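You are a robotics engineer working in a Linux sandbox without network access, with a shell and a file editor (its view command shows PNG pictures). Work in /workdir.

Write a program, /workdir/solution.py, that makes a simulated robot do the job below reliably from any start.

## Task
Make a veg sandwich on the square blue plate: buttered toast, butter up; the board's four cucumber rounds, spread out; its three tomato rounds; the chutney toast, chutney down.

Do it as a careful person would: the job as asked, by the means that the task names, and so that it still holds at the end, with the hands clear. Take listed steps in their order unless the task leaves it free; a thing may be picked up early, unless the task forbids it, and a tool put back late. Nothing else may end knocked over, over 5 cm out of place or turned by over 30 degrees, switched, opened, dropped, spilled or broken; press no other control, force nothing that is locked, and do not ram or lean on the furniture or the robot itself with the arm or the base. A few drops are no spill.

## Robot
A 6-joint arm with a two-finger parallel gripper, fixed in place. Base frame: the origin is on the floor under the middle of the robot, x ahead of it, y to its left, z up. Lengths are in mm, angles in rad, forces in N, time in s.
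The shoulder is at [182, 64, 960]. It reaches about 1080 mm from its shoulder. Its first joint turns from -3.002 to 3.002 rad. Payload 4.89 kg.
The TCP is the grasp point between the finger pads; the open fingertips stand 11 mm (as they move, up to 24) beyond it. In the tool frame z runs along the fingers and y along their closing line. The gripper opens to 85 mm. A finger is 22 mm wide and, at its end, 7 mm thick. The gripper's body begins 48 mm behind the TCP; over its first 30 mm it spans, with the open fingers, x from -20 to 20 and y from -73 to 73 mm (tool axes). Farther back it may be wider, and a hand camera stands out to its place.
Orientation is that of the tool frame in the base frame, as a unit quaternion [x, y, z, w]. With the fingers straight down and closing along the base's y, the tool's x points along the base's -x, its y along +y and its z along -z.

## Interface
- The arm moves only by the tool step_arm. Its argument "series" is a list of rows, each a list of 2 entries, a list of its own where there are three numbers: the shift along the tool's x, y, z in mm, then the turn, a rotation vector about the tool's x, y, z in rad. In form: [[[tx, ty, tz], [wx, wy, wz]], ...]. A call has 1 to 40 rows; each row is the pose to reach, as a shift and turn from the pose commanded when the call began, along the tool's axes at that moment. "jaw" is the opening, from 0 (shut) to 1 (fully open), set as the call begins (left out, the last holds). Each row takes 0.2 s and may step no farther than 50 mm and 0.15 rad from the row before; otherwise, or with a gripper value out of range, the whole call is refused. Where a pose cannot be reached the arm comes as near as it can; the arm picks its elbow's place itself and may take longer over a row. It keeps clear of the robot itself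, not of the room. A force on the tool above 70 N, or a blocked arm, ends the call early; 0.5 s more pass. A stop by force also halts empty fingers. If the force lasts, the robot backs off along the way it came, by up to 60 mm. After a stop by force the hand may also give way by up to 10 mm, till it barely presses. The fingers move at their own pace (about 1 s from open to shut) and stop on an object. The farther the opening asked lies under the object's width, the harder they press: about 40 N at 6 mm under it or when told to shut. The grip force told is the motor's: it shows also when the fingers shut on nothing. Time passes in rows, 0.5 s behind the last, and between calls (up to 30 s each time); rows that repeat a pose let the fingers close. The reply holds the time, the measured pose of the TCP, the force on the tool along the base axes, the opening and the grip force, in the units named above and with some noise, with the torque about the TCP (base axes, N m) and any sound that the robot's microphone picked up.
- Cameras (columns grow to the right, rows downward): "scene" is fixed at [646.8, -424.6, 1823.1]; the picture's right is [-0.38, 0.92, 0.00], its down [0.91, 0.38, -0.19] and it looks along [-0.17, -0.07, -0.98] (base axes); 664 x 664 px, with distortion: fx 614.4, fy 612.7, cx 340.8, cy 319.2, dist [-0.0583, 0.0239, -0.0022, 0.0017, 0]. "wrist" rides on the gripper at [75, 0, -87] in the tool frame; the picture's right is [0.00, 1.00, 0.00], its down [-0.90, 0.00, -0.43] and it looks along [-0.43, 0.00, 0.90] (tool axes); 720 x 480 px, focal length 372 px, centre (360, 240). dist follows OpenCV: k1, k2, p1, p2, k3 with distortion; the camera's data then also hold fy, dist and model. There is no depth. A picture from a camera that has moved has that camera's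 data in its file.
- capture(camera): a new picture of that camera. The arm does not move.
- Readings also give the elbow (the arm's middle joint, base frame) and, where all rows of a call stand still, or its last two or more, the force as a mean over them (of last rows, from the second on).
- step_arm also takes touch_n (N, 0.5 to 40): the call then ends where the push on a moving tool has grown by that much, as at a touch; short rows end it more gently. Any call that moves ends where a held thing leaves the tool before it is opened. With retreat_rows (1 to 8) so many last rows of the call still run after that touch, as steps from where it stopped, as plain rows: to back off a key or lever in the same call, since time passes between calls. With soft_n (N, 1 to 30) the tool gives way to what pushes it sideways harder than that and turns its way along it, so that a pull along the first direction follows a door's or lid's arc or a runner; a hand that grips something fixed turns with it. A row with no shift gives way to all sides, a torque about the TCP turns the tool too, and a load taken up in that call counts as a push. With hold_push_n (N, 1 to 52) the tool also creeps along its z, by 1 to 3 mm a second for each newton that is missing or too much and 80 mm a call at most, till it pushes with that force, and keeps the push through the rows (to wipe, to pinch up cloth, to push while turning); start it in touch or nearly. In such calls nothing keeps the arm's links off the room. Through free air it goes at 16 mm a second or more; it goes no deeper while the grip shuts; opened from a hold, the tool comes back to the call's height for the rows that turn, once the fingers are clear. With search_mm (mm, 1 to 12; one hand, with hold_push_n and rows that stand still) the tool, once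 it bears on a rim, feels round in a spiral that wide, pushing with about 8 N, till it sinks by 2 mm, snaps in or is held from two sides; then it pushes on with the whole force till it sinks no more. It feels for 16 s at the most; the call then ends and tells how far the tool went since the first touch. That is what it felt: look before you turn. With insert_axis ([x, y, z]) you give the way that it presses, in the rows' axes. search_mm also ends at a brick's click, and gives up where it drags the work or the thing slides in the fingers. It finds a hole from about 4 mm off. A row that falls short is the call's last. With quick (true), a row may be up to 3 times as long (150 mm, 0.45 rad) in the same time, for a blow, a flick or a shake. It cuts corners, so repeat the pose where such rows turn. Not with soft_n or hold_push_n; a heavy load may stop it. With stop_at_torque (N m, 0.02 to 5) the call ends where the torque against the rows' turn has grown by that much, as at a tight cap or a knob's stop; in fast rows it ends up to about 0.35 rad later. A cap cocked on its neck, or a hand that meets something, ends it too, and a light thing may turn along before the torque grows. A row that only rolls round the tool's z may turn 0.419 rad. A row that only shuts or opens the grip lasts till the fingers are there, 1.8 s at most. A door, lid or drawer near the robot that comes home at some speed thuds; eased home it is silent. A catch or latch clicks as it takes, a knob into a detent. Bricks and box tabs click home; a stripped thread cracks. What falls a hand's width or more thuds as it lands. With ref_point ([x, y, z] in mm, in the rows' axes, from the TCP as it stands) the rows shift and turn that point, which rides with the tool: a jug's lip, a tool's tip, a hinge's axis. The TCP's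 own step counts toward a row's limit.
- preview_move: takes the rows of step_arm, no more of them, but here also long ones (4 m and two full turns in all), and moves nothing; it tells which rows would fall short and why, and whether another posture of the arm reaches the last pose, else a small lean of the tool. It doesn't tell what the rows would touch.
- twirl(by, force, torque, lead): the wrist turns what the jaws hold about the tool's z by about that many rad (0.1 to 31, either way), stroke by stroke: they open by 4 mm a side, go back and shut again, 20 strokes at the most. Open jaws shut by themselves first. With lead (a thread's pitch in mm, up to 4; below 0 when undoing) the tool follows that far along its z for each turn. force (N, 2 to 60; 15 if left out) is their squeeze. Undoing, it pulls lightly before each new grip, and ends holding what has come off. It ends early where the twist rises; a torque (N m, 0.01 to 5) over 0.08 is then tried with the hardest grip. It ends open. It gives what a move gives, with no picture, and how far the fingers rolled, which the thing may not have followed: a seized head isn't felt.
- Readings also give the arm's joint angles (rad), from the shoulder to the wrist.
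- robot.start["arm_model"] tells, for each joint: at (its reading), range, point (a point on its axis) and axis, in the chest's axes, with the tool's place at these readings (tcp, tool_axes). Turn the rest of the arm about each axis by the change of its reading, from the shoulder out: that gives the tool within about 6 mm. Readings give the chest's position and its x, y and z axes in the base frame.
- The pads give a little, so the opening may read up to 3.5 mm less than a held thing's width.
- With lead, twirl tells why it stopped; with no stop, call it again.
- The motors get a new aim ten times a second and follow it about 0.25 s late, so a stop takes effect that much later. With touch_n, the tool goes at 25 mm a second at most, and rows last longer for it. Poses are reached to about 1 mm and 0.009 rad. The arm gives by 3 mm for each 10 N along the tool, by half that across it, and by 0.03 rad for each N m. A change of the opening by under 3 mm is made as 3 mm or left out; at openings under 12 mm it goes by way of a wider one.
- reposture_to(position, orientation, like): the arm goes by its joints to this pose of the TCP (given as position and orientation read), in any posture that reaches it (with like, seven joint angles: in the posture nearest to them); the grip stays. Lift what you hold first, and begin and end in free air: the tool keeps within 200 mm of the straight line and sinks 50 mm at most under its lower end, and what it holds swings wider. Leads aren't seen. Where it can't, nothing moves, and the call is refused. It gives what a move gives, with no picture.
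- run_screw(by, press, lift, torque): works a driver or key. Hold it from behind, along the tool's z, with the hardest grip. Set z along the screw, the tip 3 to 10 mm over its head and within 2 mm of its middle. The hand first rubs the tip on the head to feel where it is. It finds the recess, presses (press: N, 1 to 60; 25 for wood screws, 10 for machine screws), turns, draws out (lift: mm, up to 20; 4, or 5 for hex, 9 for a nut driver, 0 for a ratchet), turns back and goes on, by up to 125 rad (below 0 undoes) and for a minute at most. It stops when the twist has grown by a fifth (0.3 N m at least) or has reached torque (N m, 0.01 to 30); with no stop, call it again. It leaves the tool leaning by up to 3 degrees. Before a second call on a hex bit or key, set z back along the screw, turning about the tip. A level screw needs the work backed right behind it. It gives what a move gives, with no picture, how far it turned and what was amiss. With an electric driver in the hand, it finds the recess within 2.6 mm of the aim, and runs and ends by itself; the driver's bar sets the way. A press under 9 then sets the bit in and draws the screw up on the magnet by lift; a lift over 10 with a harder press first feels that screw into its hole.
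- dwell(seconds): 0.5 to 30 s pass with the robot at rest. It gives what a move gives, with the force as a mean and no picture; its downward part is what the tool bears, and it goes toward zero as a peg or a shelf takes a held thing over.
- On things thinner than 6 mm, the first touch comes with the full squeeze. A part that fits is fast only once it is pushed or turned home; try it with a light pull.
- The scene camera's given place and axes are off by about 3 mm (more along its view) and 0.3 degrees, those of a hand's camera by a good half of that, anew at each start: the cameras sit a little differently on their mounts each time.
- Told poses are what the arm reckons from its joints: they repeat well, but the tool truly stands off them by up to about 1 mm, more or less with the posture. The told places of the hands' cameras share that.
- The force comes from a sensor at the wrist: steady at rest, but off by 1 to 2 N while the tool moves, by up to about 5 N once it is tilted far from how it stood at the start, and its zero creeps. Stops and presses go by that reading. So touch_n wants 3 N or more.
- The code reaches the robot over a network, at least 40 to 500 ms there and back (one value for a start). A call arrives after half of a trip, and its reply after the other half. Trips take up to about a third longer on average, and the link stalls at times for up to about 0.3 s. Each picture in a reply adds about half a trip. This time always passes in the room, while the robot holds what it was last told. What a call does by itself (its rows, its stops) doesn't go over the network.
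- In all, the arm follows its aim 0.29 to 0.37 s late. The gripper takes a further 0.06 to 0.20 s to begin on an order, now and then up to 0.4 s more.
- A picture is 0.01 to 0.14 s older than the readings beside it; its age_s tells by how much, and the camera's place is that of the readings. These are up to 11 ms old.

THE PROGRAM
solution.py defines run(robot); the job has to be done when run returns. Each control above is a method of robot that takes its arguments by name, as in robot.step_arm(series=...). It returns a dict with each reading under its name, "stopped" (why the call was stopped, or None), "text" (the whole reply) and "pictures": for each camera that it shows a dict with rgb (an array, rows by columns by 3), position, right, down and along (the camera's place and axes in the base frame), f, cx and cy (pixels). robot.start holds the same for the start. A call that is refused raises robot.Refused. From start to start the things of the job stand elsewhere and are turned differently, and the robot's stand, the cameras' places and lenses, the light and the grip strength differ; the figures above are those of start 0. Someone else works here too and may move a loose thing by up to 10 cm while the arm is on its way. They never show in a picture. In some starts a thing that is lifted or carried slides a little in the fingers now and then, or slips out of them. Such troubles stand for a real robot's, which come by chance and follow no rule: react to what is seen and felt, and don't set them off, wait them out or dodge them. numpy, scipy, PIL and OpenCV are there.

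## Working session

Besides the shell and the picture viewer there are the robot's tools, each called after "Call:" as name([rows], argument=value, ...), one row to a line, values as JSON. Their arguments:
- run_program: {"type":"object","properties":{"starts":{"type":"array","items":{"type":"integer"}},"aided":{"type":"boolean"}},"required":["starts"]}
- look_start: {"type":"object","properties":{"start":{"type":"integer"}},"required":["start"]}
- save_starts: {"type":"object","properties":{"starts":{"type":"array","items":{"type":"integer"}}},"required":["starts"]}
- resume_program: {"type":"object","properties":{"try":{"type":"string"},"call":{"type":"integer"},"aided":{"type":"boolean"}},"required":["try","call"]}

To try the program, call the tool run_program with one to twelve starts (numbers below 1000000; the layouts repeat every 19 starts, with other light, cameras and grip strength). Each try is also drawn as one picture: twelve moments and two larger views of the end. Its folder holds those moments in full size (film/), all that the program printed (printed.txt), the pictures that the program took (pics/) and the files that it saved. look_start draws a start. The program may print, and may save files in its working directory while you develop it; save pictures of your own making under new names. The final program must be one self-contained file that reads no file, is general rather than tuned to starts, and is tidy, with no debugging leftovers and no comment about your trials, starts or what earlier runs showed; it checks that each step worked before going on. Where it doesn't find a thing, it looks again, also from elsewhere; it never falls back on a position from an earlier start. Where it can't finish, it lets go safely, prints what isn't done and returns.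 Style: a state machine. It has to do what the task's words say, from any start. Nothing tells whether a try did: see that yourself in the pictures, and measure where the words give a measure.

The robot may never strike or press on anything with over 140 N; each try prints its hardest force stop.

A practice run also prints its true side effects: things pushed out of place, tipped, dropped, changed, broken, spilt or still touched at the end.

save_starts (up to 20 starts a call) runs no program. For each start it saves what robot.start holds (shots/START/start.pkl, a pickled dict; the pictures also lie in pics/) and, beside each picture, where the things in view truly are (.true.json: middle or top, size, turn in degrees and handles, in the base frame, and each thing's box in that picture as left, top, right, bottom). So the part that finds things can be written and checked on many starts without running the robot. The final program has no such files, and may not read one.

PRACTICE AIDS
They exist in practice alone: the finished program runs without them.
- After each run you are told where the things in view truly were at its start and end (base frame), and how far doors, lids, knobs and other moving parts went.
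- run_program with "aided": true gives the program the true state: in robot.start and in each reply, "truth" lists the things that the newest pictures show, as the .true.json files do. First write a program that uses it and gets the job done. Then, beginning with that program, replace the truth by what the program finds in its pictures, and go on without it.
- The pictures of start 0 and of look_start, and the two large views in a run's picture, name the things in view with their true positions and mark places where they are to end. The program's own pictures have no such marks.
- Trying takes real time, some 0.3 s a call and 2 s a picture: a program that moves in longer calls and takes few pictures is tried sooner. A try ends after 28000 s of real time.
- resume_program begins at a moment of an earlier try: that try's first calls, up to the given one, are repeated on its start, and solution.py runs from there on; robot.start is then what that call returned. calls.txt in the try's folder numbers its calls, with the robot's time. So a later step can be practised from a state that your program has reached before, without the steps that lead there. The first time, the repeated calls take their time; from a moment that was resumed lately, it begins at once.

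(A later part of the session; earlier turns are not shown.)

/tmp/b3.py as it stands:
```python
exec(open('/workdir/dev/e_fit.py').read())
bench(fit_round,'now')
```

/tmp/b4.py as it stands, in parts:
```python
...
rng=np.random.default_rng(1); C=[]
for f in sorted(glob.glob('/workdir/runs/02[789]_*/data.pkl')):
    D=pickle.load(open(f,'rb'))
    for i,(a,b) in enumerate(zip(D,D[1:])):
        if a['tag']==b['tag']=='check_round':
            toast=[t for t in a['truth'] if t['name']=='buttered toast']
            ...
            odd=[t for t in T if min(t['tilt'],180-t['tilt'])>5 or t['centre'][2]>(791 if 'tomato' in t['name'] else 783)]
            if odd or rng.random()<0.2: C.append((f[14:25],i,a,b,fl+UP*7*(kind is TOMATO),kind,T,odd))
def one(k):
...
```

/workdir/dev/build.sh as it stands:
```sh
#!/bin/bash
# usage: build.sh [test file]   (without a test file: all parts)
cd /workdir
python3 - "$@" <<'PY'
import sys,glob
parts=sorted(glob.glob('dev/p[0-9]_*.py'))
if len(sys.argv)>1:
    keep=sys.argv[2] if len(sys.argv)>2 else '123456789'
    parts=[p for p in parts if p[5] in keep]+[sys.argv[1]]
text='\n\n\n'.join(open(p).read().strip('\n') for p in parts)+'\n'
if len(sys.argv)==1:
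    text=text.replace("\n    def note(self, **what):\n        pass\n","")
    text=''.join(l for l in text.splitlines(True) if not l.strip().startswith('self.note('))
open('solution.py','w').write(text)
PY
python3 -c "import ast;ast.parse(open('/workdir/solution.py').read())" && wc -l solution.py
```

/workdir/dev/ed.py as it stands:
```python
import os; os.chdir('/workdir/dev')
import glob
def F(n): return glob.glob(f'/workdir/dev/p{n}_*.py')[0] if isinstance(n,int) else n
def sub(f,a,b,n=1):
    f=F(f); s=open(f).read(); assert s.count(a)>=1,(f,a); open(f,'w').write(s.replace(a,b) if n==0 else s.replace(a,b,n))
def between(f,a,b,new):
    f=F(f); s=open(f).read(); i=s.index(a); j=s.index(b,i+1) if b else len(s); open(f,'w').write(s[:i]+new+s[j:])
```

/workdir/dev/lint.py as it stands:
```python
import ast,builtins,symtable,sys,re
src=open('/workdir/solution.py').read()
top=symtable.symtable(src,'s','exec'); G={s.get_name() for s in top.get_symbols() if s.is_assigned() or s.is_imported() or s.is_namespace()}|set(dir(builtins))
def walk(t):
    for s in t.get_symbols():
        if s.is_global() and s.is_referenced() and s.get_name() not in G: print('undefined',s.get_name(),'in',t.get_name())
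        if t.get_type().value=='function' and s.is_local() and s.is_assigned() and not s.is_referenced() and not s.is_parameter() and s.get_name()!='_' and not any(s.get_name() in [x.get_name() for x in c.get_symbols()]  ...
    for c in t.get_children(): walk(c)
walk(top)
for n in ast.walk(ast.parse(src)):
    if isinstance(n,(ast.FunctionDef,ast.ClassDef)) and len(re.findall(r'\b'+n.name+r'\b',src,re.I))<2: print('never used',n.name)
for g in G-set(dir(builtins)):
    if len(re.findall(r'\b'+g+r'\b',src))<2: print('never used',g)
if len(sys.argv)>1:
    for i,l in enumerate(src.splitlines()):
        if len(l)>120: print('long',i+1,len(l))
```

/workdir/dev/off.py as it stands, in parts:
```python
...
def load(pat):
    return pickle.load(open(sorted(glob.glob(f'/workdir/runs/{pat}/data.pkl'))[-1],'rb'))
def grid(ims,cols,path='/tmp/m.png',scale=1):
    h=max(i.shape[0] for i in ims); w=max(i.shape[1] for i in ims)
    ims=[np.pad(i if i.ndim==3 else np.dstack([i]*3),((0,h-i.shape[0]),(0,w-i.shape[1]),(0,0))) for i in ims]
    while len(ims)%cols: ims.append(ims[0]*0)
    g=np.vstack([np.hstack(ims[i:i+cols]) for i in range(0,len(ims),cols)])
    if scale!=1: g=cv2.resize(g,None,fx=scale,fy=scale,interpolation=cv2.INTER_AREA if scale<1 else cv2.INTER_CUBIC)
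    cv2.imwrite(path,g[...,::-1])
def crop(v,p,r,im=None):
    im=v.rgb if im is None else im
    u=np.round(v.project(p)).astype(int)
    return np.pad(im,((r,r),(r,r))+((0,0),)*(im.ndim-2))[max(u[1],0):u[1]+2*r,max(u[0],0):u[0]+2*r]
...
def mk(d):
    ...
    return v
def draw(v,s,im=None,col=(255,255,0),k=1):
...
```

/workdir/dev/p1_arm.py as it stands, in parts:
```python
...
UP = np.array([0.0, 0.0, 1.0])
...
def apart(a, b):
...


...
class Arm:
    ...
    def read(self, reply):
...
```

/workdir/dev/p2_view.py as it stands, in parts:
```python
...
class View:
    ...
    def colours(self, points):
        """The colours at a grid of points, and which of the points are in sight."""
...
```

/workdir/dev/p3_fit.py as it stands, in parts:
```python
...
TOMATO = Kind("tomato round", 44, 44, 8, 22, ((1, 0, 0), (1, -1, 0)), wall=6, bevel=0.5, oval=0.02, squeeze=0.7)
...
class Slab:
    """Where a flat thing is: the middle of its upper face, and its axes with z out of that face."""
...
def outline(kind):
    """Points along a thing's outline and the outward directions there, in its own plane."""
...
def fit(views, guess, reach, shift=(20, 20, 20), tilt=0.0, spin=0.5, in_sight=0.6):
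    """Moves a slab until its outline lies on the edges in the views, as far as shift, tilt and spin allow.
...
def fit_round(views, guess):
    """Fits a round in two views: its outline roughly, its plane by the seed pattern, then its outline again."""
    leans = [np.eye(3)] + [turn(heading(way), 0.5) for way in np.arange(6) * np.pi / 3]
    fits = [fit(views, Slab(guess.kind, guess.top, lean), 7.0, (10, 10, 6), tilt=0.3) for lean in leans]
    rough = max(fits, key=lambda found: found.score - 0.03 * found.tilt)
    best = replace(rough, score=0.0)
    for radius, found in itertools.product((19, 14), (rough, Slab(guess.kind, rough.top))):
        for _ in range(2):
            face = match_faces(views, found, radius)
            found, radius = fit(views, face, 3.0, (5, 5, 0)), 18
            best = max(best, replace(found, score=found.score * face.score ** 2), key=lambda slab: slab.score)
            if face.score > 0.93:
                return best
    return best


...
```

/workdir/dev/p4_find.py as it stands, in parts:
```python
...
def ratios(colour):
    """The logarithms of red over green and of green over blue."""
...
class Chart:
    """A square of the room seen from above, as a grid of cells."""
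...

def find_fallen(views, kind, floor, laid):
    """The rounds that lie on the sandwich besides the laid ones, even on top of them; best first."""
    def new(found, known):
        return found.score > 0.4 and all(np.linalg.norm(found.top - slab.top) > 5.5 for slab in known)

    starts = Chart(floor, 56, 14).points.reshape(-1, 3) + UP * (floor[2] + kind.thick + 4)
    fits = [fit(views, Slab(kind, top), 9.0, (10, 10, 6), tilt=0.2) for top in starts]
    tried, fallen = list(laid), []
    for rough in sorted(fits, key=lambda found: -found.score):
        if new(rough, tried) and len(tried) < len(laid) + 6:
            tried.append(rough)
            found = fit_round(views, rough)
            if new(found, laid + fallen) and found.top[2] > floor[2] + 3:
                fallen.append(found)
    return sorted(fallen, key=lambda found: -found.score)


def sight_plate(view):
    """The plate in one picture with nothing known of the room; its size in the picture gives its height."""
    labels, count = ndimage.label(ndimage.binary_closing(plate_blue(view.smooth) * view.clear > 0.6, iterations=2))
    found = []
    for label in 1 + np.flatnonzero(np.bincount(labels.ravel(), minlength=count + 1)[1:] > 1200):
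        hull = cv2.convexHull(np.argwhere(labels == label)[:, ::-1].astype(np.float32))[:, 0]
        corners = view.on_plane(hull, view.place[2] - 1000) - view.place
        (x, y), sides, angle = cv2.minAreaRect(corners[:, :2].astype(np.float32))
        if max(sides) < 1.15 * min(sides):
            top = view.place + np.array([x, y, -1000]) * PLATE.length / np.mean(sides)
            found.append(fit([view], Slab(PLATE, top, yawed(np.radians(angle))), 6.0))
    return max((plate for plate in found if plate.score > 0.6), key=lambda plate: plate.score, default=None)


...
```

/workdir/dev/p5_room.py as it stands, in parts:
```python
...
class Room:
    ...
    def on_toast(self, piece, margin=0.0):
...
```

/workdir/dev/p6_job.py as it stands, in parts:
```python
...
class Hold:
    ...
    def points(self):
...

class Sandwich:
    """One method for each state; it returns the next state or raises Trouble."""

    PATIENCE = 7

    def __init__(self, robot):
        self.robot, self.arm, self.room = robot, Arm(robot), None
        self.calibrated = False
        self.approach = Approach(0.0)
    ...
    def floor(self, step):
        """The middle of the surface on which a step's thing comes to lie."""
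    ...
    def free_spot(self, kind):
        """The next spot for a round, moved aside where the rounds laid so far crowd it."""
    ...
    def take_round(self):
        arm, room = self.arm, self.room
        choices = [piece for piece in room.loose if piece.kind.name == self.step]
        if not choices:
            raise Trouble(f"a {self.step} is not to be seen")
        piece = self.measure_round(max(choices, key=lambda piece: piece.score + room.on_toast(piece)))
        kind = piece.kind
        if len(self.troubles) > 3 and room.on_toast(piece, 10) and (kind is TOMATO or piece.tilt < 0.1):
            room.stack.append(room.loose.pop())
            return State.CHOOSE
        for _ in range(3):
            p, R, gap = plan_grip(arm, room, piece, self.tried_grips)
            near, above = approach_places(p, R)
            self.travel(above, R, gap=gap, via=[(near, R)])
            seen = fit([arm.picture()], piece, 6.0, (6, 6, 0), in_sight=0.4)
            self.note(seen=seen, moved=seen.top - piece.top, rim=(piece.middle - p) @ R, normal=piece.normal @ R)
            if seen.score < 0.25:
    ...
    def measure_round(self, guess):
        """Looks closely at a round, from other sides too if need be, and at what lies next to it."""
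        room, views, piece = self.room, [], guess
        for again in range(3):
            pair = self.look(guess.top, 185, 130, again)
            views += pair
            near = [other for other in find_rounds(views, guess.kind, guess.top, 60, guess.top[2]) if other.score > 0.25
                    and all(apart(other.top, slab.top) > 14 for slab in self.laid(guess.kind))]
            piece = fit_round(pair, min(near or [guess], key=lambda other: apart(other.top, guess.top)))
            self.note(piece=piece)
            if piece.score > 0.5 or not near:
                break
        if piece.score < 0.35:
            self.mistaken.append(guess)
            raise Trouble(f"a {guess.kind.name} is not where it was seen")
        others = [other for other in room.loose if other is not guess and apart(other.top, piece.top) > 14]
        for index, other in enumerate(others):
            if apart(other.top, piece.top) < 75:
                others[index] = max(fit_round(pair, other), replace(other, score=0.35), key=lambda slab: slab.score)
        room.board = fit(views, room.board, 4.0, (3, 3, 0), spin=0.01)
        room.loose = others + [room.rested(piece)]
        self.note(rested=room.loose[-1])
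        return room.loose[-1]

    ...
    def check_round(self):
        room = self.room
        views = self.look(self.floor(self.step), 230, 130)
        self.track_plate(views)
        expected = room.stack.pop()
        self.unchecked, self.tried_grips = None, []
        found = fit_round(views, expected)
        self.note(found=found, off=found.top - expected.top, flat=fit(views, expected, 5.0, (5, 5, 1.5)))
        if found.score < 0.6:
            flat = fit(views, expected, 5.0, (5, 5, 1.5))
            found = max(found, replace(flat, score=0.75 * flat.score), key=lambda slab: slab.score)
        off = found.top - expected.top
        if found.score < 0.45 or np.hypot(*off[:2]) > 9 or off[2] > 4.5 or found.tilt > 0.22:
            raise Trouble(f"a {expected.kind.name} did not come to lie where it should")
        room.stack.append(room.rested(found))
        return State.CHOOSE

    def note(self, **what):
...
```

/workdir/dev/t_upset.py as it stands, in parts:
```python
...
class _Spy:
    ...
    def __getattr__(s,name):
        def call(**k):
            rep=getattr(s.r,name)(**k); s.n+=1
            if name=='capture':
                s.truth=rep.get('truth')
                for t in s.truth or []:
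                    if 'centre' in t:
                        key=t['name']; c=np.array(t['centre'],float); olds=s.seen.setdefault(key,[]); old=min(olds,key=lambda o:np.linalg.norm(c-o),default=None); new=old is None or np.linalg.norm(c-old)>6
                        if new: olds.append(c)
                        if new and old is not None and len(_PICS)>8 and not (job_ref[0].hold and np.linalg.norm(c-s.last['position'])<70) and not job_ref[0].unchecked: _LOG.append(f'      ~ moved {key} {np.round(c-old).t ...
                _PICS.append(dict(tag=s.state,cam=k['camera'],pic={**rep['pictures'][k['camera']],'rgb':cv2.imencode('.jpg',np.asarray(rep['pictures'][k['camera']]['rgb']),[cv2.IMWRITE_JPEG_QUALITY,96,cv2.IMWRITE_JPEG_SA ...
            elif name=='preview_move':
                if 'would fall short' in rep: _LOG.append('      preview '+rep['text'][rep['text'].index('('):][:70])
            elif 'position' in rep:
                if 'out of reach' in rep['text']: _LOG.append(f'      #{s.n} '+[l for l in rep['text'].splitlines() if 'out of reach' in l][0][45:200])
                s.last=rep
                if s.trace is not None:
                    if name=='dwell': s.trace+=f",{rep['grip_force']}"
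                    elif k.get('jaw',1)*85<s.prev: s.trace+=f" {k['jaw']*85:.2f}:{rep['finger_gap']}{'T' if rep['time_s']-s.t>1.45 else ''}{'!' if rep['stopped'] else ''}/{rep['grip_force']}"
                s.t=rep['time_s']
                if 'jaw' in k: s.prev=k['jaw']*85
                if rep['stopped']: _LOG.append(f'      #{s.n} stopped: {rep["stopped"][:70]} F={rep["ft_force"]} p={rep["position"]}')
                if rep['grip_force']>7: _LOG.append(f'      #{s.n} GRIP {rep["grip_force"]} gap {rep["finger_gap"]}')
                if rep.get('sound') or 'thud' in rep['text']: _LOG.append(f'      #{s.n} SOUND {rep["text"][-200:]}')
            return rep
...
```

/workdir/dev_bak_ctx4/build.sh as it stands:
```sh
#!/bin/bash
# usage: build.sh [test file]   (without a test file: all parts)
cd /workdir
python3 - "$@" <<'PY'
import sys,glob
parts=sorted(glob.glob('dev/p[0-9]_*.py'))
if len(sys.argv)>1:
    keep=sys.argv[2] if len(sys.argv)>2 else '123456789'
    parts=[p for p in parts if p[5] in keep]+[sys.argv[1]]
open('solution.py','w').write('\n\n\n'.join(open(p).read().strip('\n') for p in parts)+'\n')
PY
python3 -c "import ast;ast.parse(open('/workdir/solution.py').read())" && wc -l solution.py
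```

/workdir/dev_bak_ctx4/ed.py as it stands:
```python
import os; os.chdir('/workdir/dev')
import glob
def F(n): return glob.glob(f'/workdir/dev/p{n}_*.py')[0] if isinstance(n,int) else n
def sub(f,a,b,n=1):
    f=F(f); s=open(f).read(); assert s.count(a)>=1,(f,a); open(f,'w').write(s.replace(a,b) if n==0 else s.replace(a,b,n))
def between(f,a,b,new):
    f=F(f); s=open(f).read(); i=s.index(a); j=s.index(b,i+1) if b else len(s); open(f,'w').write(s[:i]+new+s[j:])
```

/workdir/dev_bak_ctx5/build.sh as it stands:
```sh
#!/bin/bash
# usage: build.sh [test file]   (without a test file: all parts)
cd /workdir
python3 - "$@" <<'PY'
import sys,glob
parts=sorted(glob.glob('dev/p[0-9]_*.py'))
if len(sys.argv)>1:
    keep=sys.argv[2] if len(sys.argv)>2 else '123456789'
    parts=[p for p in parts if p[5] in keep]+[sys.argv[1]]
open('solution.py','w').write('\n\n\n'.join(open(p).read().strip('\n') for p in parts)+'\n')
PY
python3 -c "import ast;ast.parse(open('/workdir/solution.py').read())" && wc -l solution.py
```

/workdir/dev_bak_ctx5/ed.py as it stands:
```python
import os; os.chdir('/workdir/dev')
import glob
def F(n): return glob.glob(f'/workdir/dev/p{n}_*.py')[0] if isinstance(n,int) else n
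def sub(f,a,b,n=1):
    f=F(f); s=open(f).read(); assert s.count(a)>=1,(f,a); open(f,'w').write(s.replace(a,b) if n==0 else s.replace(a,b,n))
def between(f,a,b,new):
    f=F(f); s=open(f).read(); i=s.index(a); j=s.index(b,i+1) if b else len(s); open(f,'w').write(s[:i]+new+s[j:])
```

View /tmp/m.png

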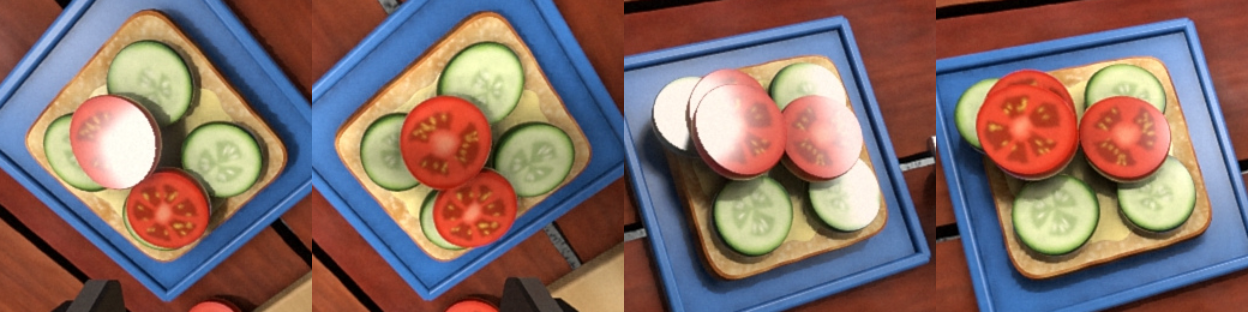

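```bash
cd /workdir; python3 - <<'EOF'
exec(open('/workdir/dev/ed.py').read())
sub(3,'''"""Fits a round in two views: its outline roughly, its plane by the seed pattern, then its outline again."""''','''"""Fits a round in two views: its outline roughly, its plane by the seed pattern, then its outline again.

    Where glare hides the pattern, the rough fit stands, with a low score.
    """''')
sub(3,"best = replace(rough, score=0.0)","best = replace(rough, score=0.45 * rough.score)")
between(4,'def find_fallen(','def sight_plate(view):','''def find_fallen(views, kind, floor, laid):
    """The rounds that lie on the sandwich besides the laid ones, even on top of them; best first."""
    def new(found, known):
        face = found.top + 0.7 * outline(kind)[0] @ found.R[:, :2].T
        red = max(np.median(ratios(view.colours(face[None])[0])[0]) for view in views) > 0.5
        return (found.score > 0.3 and red == (kind is TOMATO)
                and all(np.linalg.norm(found.top - slab.top) > 5.5 for slab in known))

    starts = Chart(floor, 56, 14).points.reshape(-1, 3) + UP * (floor[2] + kind.thick + 4)
    fits = [fit(views, Slab(kind, top), 9.0, (10, 10, 6), tilt=0.2) for top in starts]
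    tried, fallen = list(laid), []
    for rough in sorted(fits, key=lambda found: -found.score):
        if rough.score > 0.4 and new(rough, tried) and len(tried) < len(laid) + 6:
            tried.append(rough)
            found = fit_round(views, rough)
            if new(found, laid + fallen) and found.top[2] > floor[2] + 3:
                fallen.append(found)
    return sorted(fallen, key=lambda found: -found.score)


''')
sub(6,'''        room, views, piece = self.room, [], guess
''','''        room, views, piece = self.room, [], replace(guess, score=0.0)
''')
sub(6,'''            piece = fit_round(pair, min(near or [guess], key=lambda other: apart(other.top, guess.top)))
            self.note(piece=piece)
            if piece.score > 0.5 or not near:
''','''            found = fit_round(pair, min(near or [guess], key=lambda other: apart(other.top, guess.top)))
            piece = max(piece, found, key=lambda slab: slab.score)
            self.note(piece=found)
            if piece.score > 0.5 or (piece.score < 0.3 and not near):
''')
sub(6,"replace(other, score=0.35), key","replace(other, score=0.45), key")
sub(6,'''        off = found.top - expected.top
        if found.score < 0.45 or np.hypot(*off[:2]) > 9 or off[2] > 4.5 or found.tilt > 0.22:
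''','''        if not lies_on(found, expected.top - UP * expected.kind.thick):
''')
sub(6,'''        if len(self.troubles) > 3 and room.on_toast(piece, 10) and (kind is TOMATO or piece.tilt < 0.1):
''','''        will_do = len(self.troubles) > 3 and room.on_toast(piece, 10) and (kind is TOMATO or piece.tilt < 0.1)
        if will_do or lies_on(piece, self.free_spot(kind)):
''')
sub(6,'''class Sandwich:''','''def lies_on(piece, spot):
    """Whether a round is seen to lie flat on a spot."""
    rise = piece.top[2] - piece.kind.thick - spot[2]
    return piece.score > 0.45 and apart(piece.top, spot) < 9 and rise < 4.5 and piece.tilt < 0.22


class Sandwich:''')
EOF
sed -i "s/02\[789\]_\*/0[23][7890]_*/; s/rng.random()<0.2/rng.random()<0.25/" /tmp/b4.py
python3 - <<'EOF'
s=open('/tmp/b4.py').read()
s=s.replace("if a['tag']==b['tag']=='check_round':","if a['tag']==b['tag']=='check_round' or (a['tag']==b['tag']=='survey' and i>12 and (i+2>=len(D) or D[i+2]['tag']=='take_round') and 'runs/030' in f and np.linalg.norm(a['p']-b['p'])<140):")
s=s.replace("0[23][7890]_*","0[23][0789]_*").replace("for f in sorted(glob.glob('/workdir/runs/0[23][0789]_*/data.pkl')):","for f in sorted(glob.glob('/workdir/runs/02[789]_*/data.pkl')+glob.glob('/workdir/runs/030_*/data.pkl')):")
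open('/tmp/b4.py','w').write(s)
EOF
export OMP_NUM_THREADS=1 OPENBLAS_NUM_THREADS=1; python3 /tmp/b4.py;  python3 /tmp/b3.py
```

```text
91 hits 65 of 65 t 1.1
[('72:90t', [True], [(np.float64(0.4), [-24.0, -26.0, 8.0]), (np.float64(0.34), [-23.0, 24.0, 7.0])]), ('74:58t', [], [(np.float64(0.36), [-10.0, -33.0, 10.0])]), ('81:81t*', [True], [(np.float64(0.37), [-23.0, -27.0, 17.0])])]
['40:56t*', '40:74t*', '55:60t*', '56:62t*', '74:61c*', '74:81c*', '74:92c*', '74:103c*', '74:114c*', '70:34c*', '75:82t*', '81:68t*', '81:74t*', '81:81t*', '81:87t*', '81:94t*', '81:107t*', '81:118t*', '81:129t*', '81:142t*', '81:151t*', '81:160t*', '81:173t*', '81:186t*', '82:86t*', '83:56c*']
now n 133 bad 6 bad&score>.5 0 score<.5 7 score<.35 0 xy95 1.7 tilt95 3.8 t 0.31
    ['56:20tl t30 e2/-12 s0.37', '42:45cs t0 e1/12 s0.41', '56:18tl t30 e2/-12 s0.36', '74:81cs t17 e0/-9 s0.49', '74:103cs t16 e2/-8 s0.42', '74:110tl t30 e1/-4 s0.42', '75:32tl t30 e2/-10 s0.37']
```

```bash
cd /workdir; python3 - <<'EOF'
exec(open('/workdir/dev/off.py').read())
ims=[]
for run,i,offs in (('029_start72',90,[(-24,-26,8),(-23,24,7)]),('030_start74',58,[(-10,-33,10)]),('030_start81',81,[(-23,-27,17)])):
    D=load(run); a=D[i]
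    fl=np.array([t for t in a['truth'] if t['name']=='buttered toast'][0]['centre'])+[0,0,13.5]
    print(run,a['tag'],[(t['name'][0],(np.array(t['centre'])-fl).round().tolist()) for t in a['truth'] if ' round' in t['name'] and apart(np.array(t['centre']),fl)<80])
    for d in (a,D[i+1]):
        v=mk(d); im=v.rgb.copy()
        for o in offs: draw(v,Slab(TOMATO,fl+o),im)
        ims.append(crop(v,fl,105,im))
grid(ims,6)
EOF
```

```text
029_start72 check_round [('c', [-26.0, 25.0, -4.0]), ('c', [25.0, -25.0, -4.0]), ('c', [-25.0, -24.0, -4.0]), ('c', [25.0, 25.0, -4.0]), ('t', [-13.0, 23.0, 4.0]), ('t', [-13.0, -25.0, 4.0])]
030_start74 survey [('c', [-12.0, -33.0, -4.0]), ('c', [-34.0, 12.0, -4.0]), ('c', [11.0, 34.0, -4.0]), ('c', [34.0, -11.0, -4.0]), ('t', [6.0, 34.0, 4.0]), ('t', [-1.0, -27.0, 4.0])]
030_start81 survey [('c', [-27.0, 25.0, -4.0]), ('c', [-24.0, -26.0, -4.0]), ('c', [23.0, 25.0, -4.0]), ('c', [38.0, -30.0, -4.0]), ('t', [23.0, -23.0, 4.0]), ('t', [-18.0, -4.0, 4.0]), ('t', [-25.0, -14.0, 12.0])]
```

View /tmp/m.png

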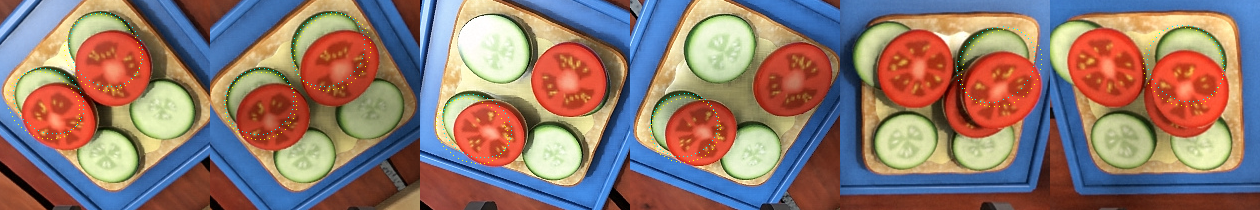

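```bash
cd /workdir; python3 - <<'EOF'
exec(open('/workdir/dev/ed.py').read())
sub(4,'''        face = found.top + 0.7 * outline(kind)[0] @ found.R[:, :2].T
        red = max(np.median(ratios(view.colours(face[None])[0])[0]) for view in views) > 0.5
''','''        ring = found.top + 0.85 * outline(kind)[0] @ found.R[:, :2].T
        red = max(np.percentile(ratios(view.colours(ring[None])[0])[0], 12) for view in views) > 0.4
''')
EOF
export OMP_NUM_THREADS=1 OPENBLAS_NUM_THREADS=1; python3 /tmp/b4.py | head -2; dev/build.sh dev/t_main.py; python3 dev/lint.py | grep -v "^unused"
```

```text
91 hits 65 of 65 t 1.0
[]
1693 solution.py
never used __getattr__
never used _time
```

Call:
run_program(starts=[86,87,88,89,90,91,92,93,94,85,121,64], aided=true)

```text
start 86: the program ran to its end; ended at 742 s after 537 calls; force stops 0; side effects: none; picture: runs/031_start86/film.png
truly, at the start (base frame, mm): buttered toast middle [318.0, -511.0, 816.0], turned 177.0 degrees; cucumber round middle [851.0, -435.0, 763.0], turned 99.0 degrees; cucumber round middle [588.0, -467.0, 774.0], turned -165.0 degrees; cucumber round middle [620.0, -552.0, 775.0], turned 156.0 degrees; cucumber round middle [517.0, -624.0, 763.0], turned 159.0 degrees; tomato round middle [877.0, -560.0, 776.0], turned -124.0 degrees; tomato round middle [779.0, -594.0, 776.0], turned -18.0 degrees; tomato round middle [793.0, -482.0, 776.0], turned -3.0 degrees; chutney toast middle [315.0, -567.0, 816.0], turned 177.0 degrees; square blue plate middle [482.0, -512.0, 764.0], turned -106.0 degrees; toast rack middle [317.0, -539.0, 784.0], turned 177.0 degrees
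truly, at the end (base frame, mm): buttered toast middle [483.0, -513.0, 771.0], turned -16.0 degrees; chutney toast middle [486.0, -512.0, 799.0], turned 164.0 degrees; square blue plate middle [482.0, -512.0, 764.0], turned -106.0 degrees; toast rack middle [317.0, -539.0, 784.0], turned 177.0 degrees; bread slice middle [382.0, -788.0, 786.0]; bread slice middle [380.0, -791.0, 773.0]; plate of spare bread middle [380.0, -790.0, 769.0], turned 40.0 degrees; steel chutney spoon middle [229.0, -788.0, 766.0], turned 84.0 degrees; block of soft butter middle [589.0, -765.0, 777.0]; steel butter dish middle [590.0, -765.0, 767.0], turned 0.0 degrees; pale wooden board middle [745.0, -545.0, 766.0], turned -180.0 degrees
troubles: []

start 87: the program ran to its end; ended at 596 s after 515 calls; force stops 0; side effects: none; picture: runs/031_start87/film.png
truly, at the start (base frame, mm): buttered toast middle [139.0, -367.0, 816.0], turned 177.0 degrees; cucumber round middle [560.0, -411.0, 775.0], turned -172.0 degrees; cucumber round middle [750.0, -403.0, 771.0], turned -126.0 degrees; cucumber round middle [386.0, -349.0, 763.0], turned -126.0 degrees; cucumber round middle [515.0, -502.0, 775.0], turned -35.0 degrees; tomato round middle [670.0, -482.0, 776.0], turned 44.0 degrees; tomato round middle [400.0, -519.0, 769.0], turned -61.0 degrees; tomato round middle [509.0, -340.0, 764.0], turned 82.0 degrees; chutney toast middle [136.0, -423.0, 816.0], turned 177.0 degrees; square blue plate middle [307.0, -459.0, 764.0], turned -180.0 degrees; toast rack middle [137.0, -395.0, 784.0], turned 177.0 degrees; pale wooden board middle [595.0, -445.0, 766.0], turned -180.0 degrees
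truly, at the end (base frame, mm): buttered toast middle [308.0, -457.0, 771.0], turned -90.0 degrees; chutney toast middle [308.0, -452.0, 799.0], turned 90.0 degrees; square blue plate middle [307.0, -459.0, 764.0], turned -180.0 degrees; toast rack middle [137.0, -395.0, 784.0], turned 177.0 degrees; bread slice middle [232.0, -688.0, 786.0]; bread slice middle [230.0, -691.0, 773.0]; plate of spare bread middle [230.0, -690.0, 769.0], turned 40.0 degrees; steel chutney spoon middle [79.0, -688.0, 766.0], turned 84.0 degrees; block of soft butter middle [439.0, -665.0, 777.0]; steel butter dish middle [440.0, -665.0, 767.0], turned 0.0 degrees; pale wooden board middle [595.0, -445.0, 766.0], turned 180.0 degrees
troubles: []

start 88: the program ran to its end; ended at 690 s after 499 calls; force stops 0; side effects: none; picture: runs/031_start88/film.png
truly, at the start (base frame, mm): buttered toast middle [166.0, -509.0, 816.0], turned -170.0 degrees; cucumber round middle [681.0, -413.0, 763.0], turned 137.0 degrees; cucumber round middle [588.0, -475.0, 775.0], turned -62.0 degrees; cucumber round middle [819.0, -456.0, 763.0], turned 168.0 degrees; cucumber round middle [285.0, -468.0, 769.0], turned -69.0 degrees; tomato round middle [744.0, -577.0, 776.0], turned 80.0 degrees; tomato round middle [645.0, -582.0, 776.0], turned -84.0 degrees; tomato round middle [565.0, -601.0, 776.0], turned -24.0 degrees; chutney toast middle [176.0, -564.0, 816.0], turned -170.0 degrees; square blue plate middle [363.0, -558.0, 764.0], turned 179.0 degrees; toast rack middle [171.0, -536.0, 784.0], turned -170.0 degrees; bread slice middle [282.0, -788.0, 786.0]; bread slice middle [280.0, -791.0, 773.0]; plate of spare bread middle [280.0, -790.0, 769.0], turned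 40.0 degrees; steel chutney spoon middle [129.0, -788.0, 766.0], turned 84.0 degrees
truly, at the end (base frame, mm): buttered toast middle [365.0, -559.0, 771.0], turned -2.0 degrees; chutney toast middle [366.0, -558.0, 799.0], turned 179.0 degrees; square blue plate middle [363.0, -558.0, 764.0], turned 179.0 degrees; block of soft butter middle [489.0, -765.0, 777.0]; steel butter dish middle [490.0, -765.0, 767.0], turned 0.0 degrees; bread slice middle [282.0, -788.0, 786.0]; bread slice middle [280.0, -791.0, 773.0]; plate of spare bread middle [280.0, -790.0, 769.0], turned 40.0 degrees; toast rack middle [171.0, -536.0, 784.0], turned -170.0 degrees; pale wooden board middle [645.0, -545.0, 766.0], turned -180.0 degrees; steel bowl of green chutney middle [650.0, -722.0, 782.0], turned 0.0 degrees; steel chutney spoon middle [129.0, -788.0, 766.0], turned 84.0 degrees
troubles: []

start 89: the program ran to its end; ended at 667 s after 540 calls; force stops 0; side effects: none; picture: runs/031_start89/film.png
truly, at the start (base frame, mm): buttered toast middle [636.0, 508.0, 816.0], turned 9.0 degrees; cucumber round middle [42.0, 467.0, 775.0], turned 162.0 degrees; cucumber round middle [245.0, 589.0, 775.0], turned -156.0 degrees; cucumber round middle [220.0, 515.0, 775.0], turned -110.0 degrees; cucumber round middle [338.0, 462.0, 763.0], turned 12.0 degrees; tomato round middle [108.0, 551.0, 776.0], turned 153.0 degrees; tomato round middle [8.0, 618.0, 775.0], turned -83.0 degrees; tomato round middle [241.0, 432.0, 764.0], turned -5.0 degrees; chutney toast middle [627.0, 563.0, 816.0], turned 9.0 degrees; square blue plate middle [430.0, 547.0, 764.0], turned 3.0 degrees; steel bowl of green chutney middle [150.0, 722.0, 782.0],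 turned 180.0 degrees; pale wooden board middle [155.0, 545.0, 766.0], turned 0.0 degrees; brass bowl middle [-73.0, 600.0, 780.0], turned 0.0 degrees; small steel dip bowl middle [-100.0, 712.0, 778.0], turned 180.0 degrees; sugar pot middle [-95.0, 490.0, 781.0], turned 0.0 degrees; block of soft butter middle [311.0, 765.0, 777.0]
truly, at the end (base frame, mm): chutney toast middle [429.0, 547.0, 799.0], turned 2.0 degrees; square blue plate middle [430.0, 547.0, 764.0], turned 3.0 degrees; bread slice middle [518.0, 788.0, 786.0]; block of soft butter middle [311.0, 765.0, 777.0]; steel butter dish middle [310.0, 765.0, 767.0], turned 180.0 degrees; bread slice middle [520.0, 791.0, 773.0]; plate of spare bread middle [520.0, 790.0, 769.0], turned -140.0 degrees; toast rack middle [632.0, 535.0, 784.0], turned 9.0 degrees; pale wooden board middle [155.0, 545.0, 766.0], turned 0.0 degrees; steel bowl of green chutney middle [150.0, 722.0, 782.0], turned 180.0 degrees; steel chutney spoon middle [671.0, 788.0, 766.0], turned -96.0 degrees
troubles: []

start 90: the program ran to its end; ended at 546 s after 484 calls; force stops 0; side effects: none; picture: runs/031_start90/film.png
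truly, at the start (base frame, mm): buttered toast middle [282.0, -482.0, 816.0], turned 177.0 degrees; cucumber round middle [694.0, -452.0, 771.0], turned -134.0 degrees; cucumber round middle [846.0, -493.0, 773.0], turned 27.0 degrees; cucumber round middle [465.0, -453.0, 764.0], turned -34.0 degrees; cucumber round middle [559.0, -602.0, 775.0], turned 13.0 degrees; tomato round middle [808.0, -610.0, 776.0], turned 115.0 degrees; tomato round middle [573.0, -485.0, 776.0], turned -110.0 degrees; tomato round middle [658.0, -573.0, 776.0], turned -87.0 degrees; chutney toast middle [280.0, -538.0, 816.0], turned 177.0 degrees; square blue plate middle [454.0, -511.0, 769.0], turned -97.0 degrees
truly, at the end (base frame, mm): buttered toast middle [451.0, -554.0, 771.0], turned -6.0 degrees; chutney toast middle [451.0, -554.0, 799.0], turned 174.0 degrees; square blue plate middle [450.0, -555.0, 764.0], turned -96.0 degrees; toast rack middle [281.0, -510.0, 784.0], turned 177.0 degrees; bread slice middle [332.0, -788.0, 786.0]; bread slice middle [330.0, -791.0, 773.0]; plate of spare bread middle [330.0, -790.0, 769.0], turned 40.0 degrees; steel chutney spoon middle [179.0, -788.0, 766.0], turned 84.0 degrees; block of soft butter middle [539.0, -765.0, 777.0]; steel butter dish middle [540.0, -765.0, 767.0], turned 0.0 degrees; pale wooden board middle [695.0, -545.0, 766.0], turned -180.0 degrees; steel bowl of green chutney middle [700.0, -722.0, 782.0], turned 0.0 degrees
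troubles: []

start 91: the program ran to its end; ended at 801 s after 532 calls; force stops 0; side effects: none; picture: runs/031_start91/film.png
truly, at the start (base frame, mm): buttered toast middle [153.0, -400.0, 816.0], turned -179.0 degrees; cucumber round middle [428.0, -507.0, 769.0], turned 45.0 degrees; cucumber round middle [544.0, -340.0, 763.0], turned 20.0 degrees; cucumber round middle [376.0, -360.0, 768.0], turned 6.0 degrees; cucumber round middle [462.0, -385.0, 775.0], turned -27.0 degrees; tomato round middle [739.0, -501.0, 776.0], turned 19.0 degrees; tomato round middle [641.0, -451.0, 776.0], turned 93.0 degrees; tomato round middle [660.0, -366.0, 776.0], turned 87.0 degrees; chutney toast middle [154.0, -456.0, 816.0], turned -179.0 degrees; square blue plate middle [340.0, -455.0, 764.0], turned 180.0 degrees; steel chutney spoon middle [79.0, -688.0, 766.0], turned 84.0 degrees; toast rack middle [154.0, -428.0, 784.0], turned -179.0 degrees; bread slice middle [232.0, -688.0, 786.0]; bread slice middle [230.0, -691.0, 773.0]; plate of spare bread middle [230.0, -690.0, 769.0], turned 40.0 degrees; boiled potato slice middle [52.0, -898.0, 767.0], turned 83.0 degrees
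truly, at the end (base frame, mm): buttered toast middle [341.0, -458.0, 771.0], turned -90.0 degrees; chutney toast middle [342.0, -456.0, 799.0], turned 89.0 degrees; square blue plate middle [340.0, -455.0, 764.0], turned -180.0 degrees; toast rack middle [154.0, -428.0, 784.0], turned -179.0 degrees; bread slice middle [232.0, -688.0, 786.0]; bread slice middle [230.0, -691.0, 773.0]; plate of spare bread middle [230.0, -690.0, 769.0], turned 40.0 degrees; steel chutney spoon middle [79.0, -688.0, 766.0], turned 84.0 degrees; block of soft butter middle [439.0, -665.0, 777.0]; steel butter dish middle [440.0, -665.0, 767.0], turned 0.0 degrees; pale wooden board middle [595.0, -445.0, 766.0], turned -180.0 degrees
troubles: []

start 92: the program ran to its end; ended at 635 s after 538 calls; force stops 0; side effects: none; picture: runs/031_start92/film.png
truly, at the start (base frame, mm): buttered toast middle [142.0, -502.0, 816.0], turned 174.0 degrees; cucumber round middle [744.0, -436.0, 763.0], turned 113.0 degrees; cucumber round middle [742.0, -507.0, 775.0], turned -128.0 degrees; cucumber round middle [660.0, -432.0, 763.0], turned 67.0 degrees; cucumber round middle [589.0, -482.0, 775.0], turned 7.0 degrees; tomato round middle [442.0, -579.0, 773.0], turned -88.0 degrees; tomato round middle [363.0, -419.0, 764.0], turned 15.0 degrees; tomato round middle [668.0, -524.0, 776.0], turned 134.0 degrees; chutney toast middle [136.0, -558.0, 816.0], turned 174.0 degrees; square blue plate middle [326.0, -553.0, 764.0], turned 90.0 degrees; pale wooden board middle [595.0, -545.0, 766.0], turned -180.0 degrees
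truly, at the end (base frame, mm): buttered toast middle [328.0, -553.0, 771.0], turned 0.0 degrees; chutney toast middle [330.0, -552.0, 799.0], turned 180.0 degrees; square blue plate middle [327.0, -553.0, 764.0], turned 90.0 degrees; toast rack middle [139.0, -530.0, 784.0], turned 174.0 degrees; bread slice middle [232.0, -788.0, 786.0]; bread slice middle [230.0, -791.0, 773.0]; plate of spare bread middle [230.0, -790.0, 769.0], turned 40.0 degrees; block of soft butter middle [439.0, -765.0, 777.0]; steel chutney spoon middle [79.0, -788.0, 766.0], turned 84.0 degrees; steel butter dish middle [440.0, -765.0, 767.0], turned 0.0 degrees; pale wooden board middle [595.0, -545.0, 766.0], turned 180.0 degrees; steel bowl of green chutney middle [600.0, -722.0, 782.0], turned 0.0 degrees; cucumber slice middle [271.0, -1001.0, 766.0], turned -114.0 degrees
troubles: []

start 93: the program ran to its end; ended at 752 s after 524 calls; force stops 0; side effects: none; picture: runs/031_start93/film.png
truly, at the start (base frame, mm): buttered toast middle [251.0, -459.0, 816.0], turned 153.0 degrees; cucumber round middle [825.0, -426.0, 775.0], turned 20.0 degrees; cucumber round middle [570.0, -447.0, 775.0], turned -179.0 degrees; cucumber round middle [387.0, -389.0, 769.0], turned 2.0 degrees; cucumber round middle [645.0, -439.0, 775.0], turned -123.0 degrees; tomato round middle [807.0, -547.0, 776.0], turned 59.0 degrees; tomato round middle [725.0, -566.0, 776.0], turned -127.0 degrees; tomato round middle [547.0, -516.0, 775.0], turned -138.0 degrees; chutney toast middle [225.0, -509.0, 816.0], turned 153.0 degrees; square blue plate middle [418.0, -474.0, 764.0], turned 27.0 degrees; pale wooden board middle [695.0, -495.0, 766.0], turned -180.0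 degrees
truly, at the end (base frame, mm): buttered toast middle [417.0, -473.0, 771.0], turned -64.0 degrees; chutney toast middle [418.0, -475.0, 799.0], turned 109.0 degrees; square blue plate middle [418.0, -475.0, 764.0], turned 27.0 degrees; toast rack middle [238.0, -484.0, 784.0], turned 153.0 degrees; bread slice middle [332.0, -738.0, 786.0]; bread slice middle [330.0, -741.0, 773.0]; plate of spare bread middle [330.0, -740.0, 769.0], turned 40.0 degrees; steel chutney spoon middle [179.0, -738.0, 766.0], turned 84.0 degrees; block of soft butter middle [539.0, -715.0, 777.0]; steel butter dish middle [540.0, -715.0, 767.0], turned 0.0 degrees; pale wooden board middle [695.0, -495.0, 766.0], turned -180.0 degrees
troubles: []

start 94: the program ran to its end; ended at 675 s after 481 calls; force stops 0; side effects: none; picture: runs/031_start94/film.png
truly, at the start (base frame, mm): buttered toast middle [167.0, -555.0, 816.0], turned -172.0 degrees; cucumber round middle [720.0, -534.0, 775.0], turned 20.0 degrees; cucumber round middle [468.0, -488.0, 763.0], turned -149.0 degrees; cucumber round middle [651.0, -493.0, 763.0], turned 20.0 degrees; cucumber round middle [532.0, -558.0, 775.0], turned 49.0 degrees; tomato round middle [421.0, -674.0, 764.0], turned 76.0 degrees; tomato round middle [642.0, -569.0, 776.0], turned 13.0 degrees; tomato round middle [794.0, -539.0, 774.0], turned -134.0 degrees; chutney toast middle [175.0, -611.0, 816.0], turned -172.0 degrees; square blue plate middle [350.0, -558.0, 764.0], turned -96.0 degrees
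truly, at the end (base frame, mm): buttered toast middle [348.0, -557.0, 771.0], turned -6.0 degrees; chutney toast middle [348.0, -549.0, 799.0], turned -94.0 degrees; square blue plate middle [350.0, -558.0, 764.0], turned -96.0 degrees; pale wooden board middle [645.0, -595.0, 766.0], turned -180.0 degrees; toast rack middle [171.0, -583.0, 784.0], turned -172.0 degrees; block of soft butter middle [489.0, -815.0, 777.0]; steel butter dish middle [490.0, -815.0, 767.0], turned 0.0 degrees; steel bowl of green chutney middle [650.0, -772.0, 782.0], turned 0.0 degrees; bread slice middle [282.0, -838.0, 786.0]; bread slice middle [280.0, -841.0, 773.0]; plate of spare bread middle [280.0, -840.0, 769.0], turned 40.0 degrees
troubles: []

start 85: the program ran to its end; ended at 710 s after 509 calls; force stops 0; side effects: none; picture: runs/031_start85/film.png
truly, at the start (base frame, mm): buttered toast middle [196.0, -531.0, 816.0], turned 180.0 degrees; cucumber round middle [762.0, -480.0, 775.0], turned -120.0 degrees; cucumber round middle [659.0, -559.0, 775.0], turned 11.0 degrees; cucumber round middle [455.0, -630.0, 763.0], turned 125.0 degrees; cucumber round middle [579.0, -425.0, 763.0], turned 18.0 degrees; tomato round middle [749.0, -615.0, 776.0], turned 43.0 degrees; tomato round middle [643.0, -630.0, 774.0], turned 59.0 degrees; tomato round middle [562.0, -555.0, 776.0], turned -117.0 degrees; chutney toast middle [195.0, -587.0, 816.0], turned 180.0 degrees; square blue plate middle [386.0, -533.0, 764.0], turned -118.0 degrees; toast rack middle [195.0, -559.0, 784.0], turned 180.0 degrees; steel chutney spoon middle [129.0, -788.0, 766.0], turned 84.0 degrees; bread slice middle [282.0, -788.0, 786.0]; bread slice middle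 [280.0, -791.0, 773.0]; plate of spare bread middle [280.0, -790.0, 769.0], turned 40.0 degrees
truly, at the end (base frame, mm): buttered toast middle [387.0, -531.0, 771.0], turned 62.0 degrees; chutney toast middle [385.0, -533.0, 799.0], turned -119.0 degrees; square blue plate middle [386.0, -533.0, 764.0], turned -118.0 degrees; pale wooden board middle [645.0, -545.0, 766.0], turned -180.0 degrees; toast rack middle [195.0, -559.0, 784.0], turned 180.0 degrees; block of soft butter middle [489.0, -765.0, 777.0]; steel butter dish middle [490.0, -765.0, 767.0], turned 0.0 degrees; steel bowl of green chutney middle [650.0, -722.0, 782.0], turned 0.0 degrees; bread slice middle [282.0, -788.0, 786.0]; bread slice middle [280.0, -791.0, 773.0]; plate of spare bread middle [280.0, -790.0, 769.0], turned 40.0 degrees
troubles: []

start 121: the program ran to its end; ended at 689 s after 492 calls; force stops 0; side effects: none; picture: runs/031_start121/film.png
truly, at the start (base frame, mm): buttered toast middle [125.0, -581.0, 816.0], turned -177.0 degrees; cucumber round middle [724.0, -591.0, 763.0], turned -175.0 degrees; cucumber round middle [383.0, -536.0, 763.0], turned -67.0 degrees; cucumber round middle [564.0, -708.0, 775.0], turned 44.0 degrees; cucumber round middle [500.0, -572.0, 775.0], turned -160.0 degrees; tomato round middle [594.0, -533.0, 764.0], turned 74.0 degrees; tomato round middle [375.0, -721.0, 770.0], turned -110.0 degrees; tomato round middle [650.0, -694.0, 776.0], turned 142.0 degrees; chutney toast middle [128.0, -637.0, 816.0], turned -177.0 degrees; square blue plate middle [290.0, -655.0, 764.0], turned 180.0 degrees; toast rack middle [127.0, -609.0, 784.0], turned -177.0 degrees; pale wooden board middle [545.0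, -645.0, 766.0], turned -180.0 degrees; bread slice middle [182.0, -888.0, 786.0]; block of soft butter middle [389.0, -865.0, 777.0]; steel butter dish middle [390.0, -865.0, 767.0], turned 0.0 degrees; bread slice middle [180.0, -891.0, 773.0]
truly, at the end (base frame, mm): buttered toast middle [291.0, -655.0, 771.0], turned 0.0 degrees; chutney toast middle [292.0, -652.0, 799.0], turned 90.0 degrees; square blue plate middle [290.0, -655.0, 764.0], turned 180.0 degrees; toast rack middle [127.0, -609.0, 784.0], turned -177.0 degrees; bread slice middle [182.0, -888.0, 786.0]; bread slice middle [180.0, -891.0, 773.0]; plate of spare bread middle [180.0, -890.0, 769.0], turned 40.0 degrees; steel chutney spoon middle [29.0, -888.0, 766.0], turned 84.0 degrees; block of soft butter middle [389.0, -865.0, 777.0]; steel butter dish middle [390.0, -865.0, 767.0], turned 0.0 degrees; pale wooden board middle [545.0, -645.0, 766.0], turned -180.0 degrees
troubles: []

start 64: the program ran to its end; ended at 616 s after 457 calls; force stops 0; side effects: none; picture: runs/031_start64/film.png
truly, at the start (base frame, mm): buttered toast middle [125.0, -581.0, 816.0], turned -177.0 degrees; cucumber round middle [724.0, -591.0, 763.0], turned -175.0 degrees; cucumber round middle [383.0, -536.0, 763.0], turned -67.0 degrees; cucumber round middle [564.0, -708.0, 775.0], turned 44.0 degrees; cucumber round middle [500.0, -572.0, 775.0], turned -160.0 degrees; tomato round middle [594.0, -533.0, 764.0], turned 74.0 degrees; tomato round middle [375.0, -721.0, 770.0], turned -110.0 degrees; tomato round middle [650.0, -694.0, 776.0], turned 142.0 degrees; chutney toast middle [128.0, -637.0, 816.0], turned -177.0 degrees; square blue plate middle [290.0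, -655.0, 764.0], turned 180.0 degrees
truly, at the end (base frame, mm): buttered toast middle [293.0, -655.0, 771.0], turned 0.0 degrees; chutney toast middle [292.0, -650.0, 799.0], turned 90.0 degrees; square blue plate middle [290.0, -656.0, 764.0], turned -180.0 degrees; toast rack middle [127.0, -609.0, 784.0], turned -177.0 degrees; bread slice middle [182.0, -888.0, 786.0]; bread slice middle [180.0, -891.0, 773.0]; plate of spare bread middle [180.0, -890.0, 769.0], turned 40.0 degrees; steel chutney spoon middle [29.0, -888.0, 766.0], turned 84.0 degrees; block of soft butter middle [389.0, -865.0, 777.0]; steel butter dish middle [390.0, -865.0, 767.0], turned 0.0 degrees; pale wooden board middle [545.0, -645.0, 766.0], turned -180.0 degrees
troubles: []
```

```bash
cd /workdir; grep -h "~ moved\|SOUND\|GRIP" runs/031_*/log.txt | grep -v "potato\|slice" | cut -c1-100 | sort | uniq -c | head; python3 - <<'EOF'
exec(open('/workdir/dev/off.py').read())
import re
for f in sorted(glob.glob('runs/031_*/data.pkl')):
    D=pickle.load(open(f,'rb')); L=open(f.replace('data.pkl','log.txt')).read()
    last=[d for d in D if d['tag']=='check_round'][-1]
    before=[(t['name'],np.array(t['centre'])) for t in last['truth'] if ' round' in t['name']]
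    after=[(t['name'],np.array(t['centre'])) for d in D[-2:] for t in d['truth'] if ' round' in t['name']]
    mv=[round(min(np.linalg.norm(c-b) for m,b in before if m==n)) for n,c in after]
    T={t['name']:t for t in D[-1]['truth']}
    cu=[c for n,c in before if 'cuc' in n]
    pin=[float(l.split('/')[-1]) for l in L.splitlines() if 'pinch True' in l]
    print(f[9:17],'n',len(before),'min cuc dist',round(min(apart(a,b) for a,b in itertools.combinations(cu,2))),'moved by top',mv,'tilt',T['chutney toast']['tilt'],'pinch',min(pin),max(pin),'stops',L.count('stopped:'),'minpiece',min(float(x) for x in re.findall(r'rested=.*? s([\d.]+)',L)))
EOF
```

```text
      1       #40 GRIP 37.6 gap 6.7
      1       #41 GRIP 37.4 gap 6.7
      1       #42 GRIP 37.3 gap 6.7
      1       ~ moved cucumber round [1.0, 8.0, -1.0]
      1       ~ moved square blue plate [-4.0, -44.0, -5.0]
start121 n 7 min cuc dist 49 moved by top [0, 0, 0, 0, 0, 0, 0, 0, 0, 0, 0, 0] tilt 180 pinch 0.9 1.6 stops 2 minpiece 0.86
start64/ n 7 min cuc dist 49 moved by top [0, 0, 0, 0, 0, 1, 0, 0, 0, 0, 0, 0, 1, 0] tilt 180 pinch 0.7 1.4 stops 2 minpiece 0.88
start85/ n 7 min cuc dist 50 moved by top [0, 0, 0, 0, 0, 0, 0, 0, 0, 0, 0, 0] tilt 180 pinch 0.7 1.2 stops 2 minpiece 0.73
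start86/ n 7 min cuc dist 47 moved by top [0, 0, 0, 0, 0, 0, 0, 0, 0, 0, 0, 0] tilt 180 pinch 0.8 1.8 stops 2 minpiece 0.71
start87/ n 7 min cuc dist 49 moved by top [0, 0, 0, 0, 0, 0, 0, 0, 0, 0] tilt 180 pinch 0.7 1.4 stops 2 minpiece 0.8
start88/ n 7 min cuc dist 49 moved by top [0, 0, 0, 0, 0, 0, 0, 0, 0, 0, 0, 0] tilt 180 pinch 0.6 1.4 stops 2 minpiece 0.88
start89/ n 7 min cuc dist 48 moved by top [0, 0, 0, 0, 0, 0, 1, 0, 0, 0, 0, 0, 0, 1] tilt 180 pinch 0.6 1.5 stops 2 minpiece 0.8
start90/ n 7 min cuc dist 49 moved by top [0, 0, 0, 0] tilt 180 pinch 0.8 1.5 stops 2 minpiece 0.79
start91/ n 7 min cuc dist 49 moved by top [0, 0, 0, 0, 0, 0, 0, 0, 0, 0, 0, 0] tilt 180 pinch 0.8 1.5 stops 2 minpiece 0.83
start92/ n 7 min cuc dist 48 moved by top [0, 0, 0, 0, 0, 0, 0, 0, 0, 0, 0, 0, 0, 0] tilt 180 pinch 0.8 1.6 stops 2 minpiece 0.89
start93/ n 7 min cuc dist 50 moved by top [0, 0] tilt 180 pinch 0.6 1.2 stops 2 minpiece 0.94
start94/ n 7 min cuc dist 49 moved by top [0, 0, 0, 0, 0, 1, 0, 0, 0, 0, 0, 0, 1, 0] tilt 180 pinch 0.7 1.3 stops 2 minpiece 0.9
```

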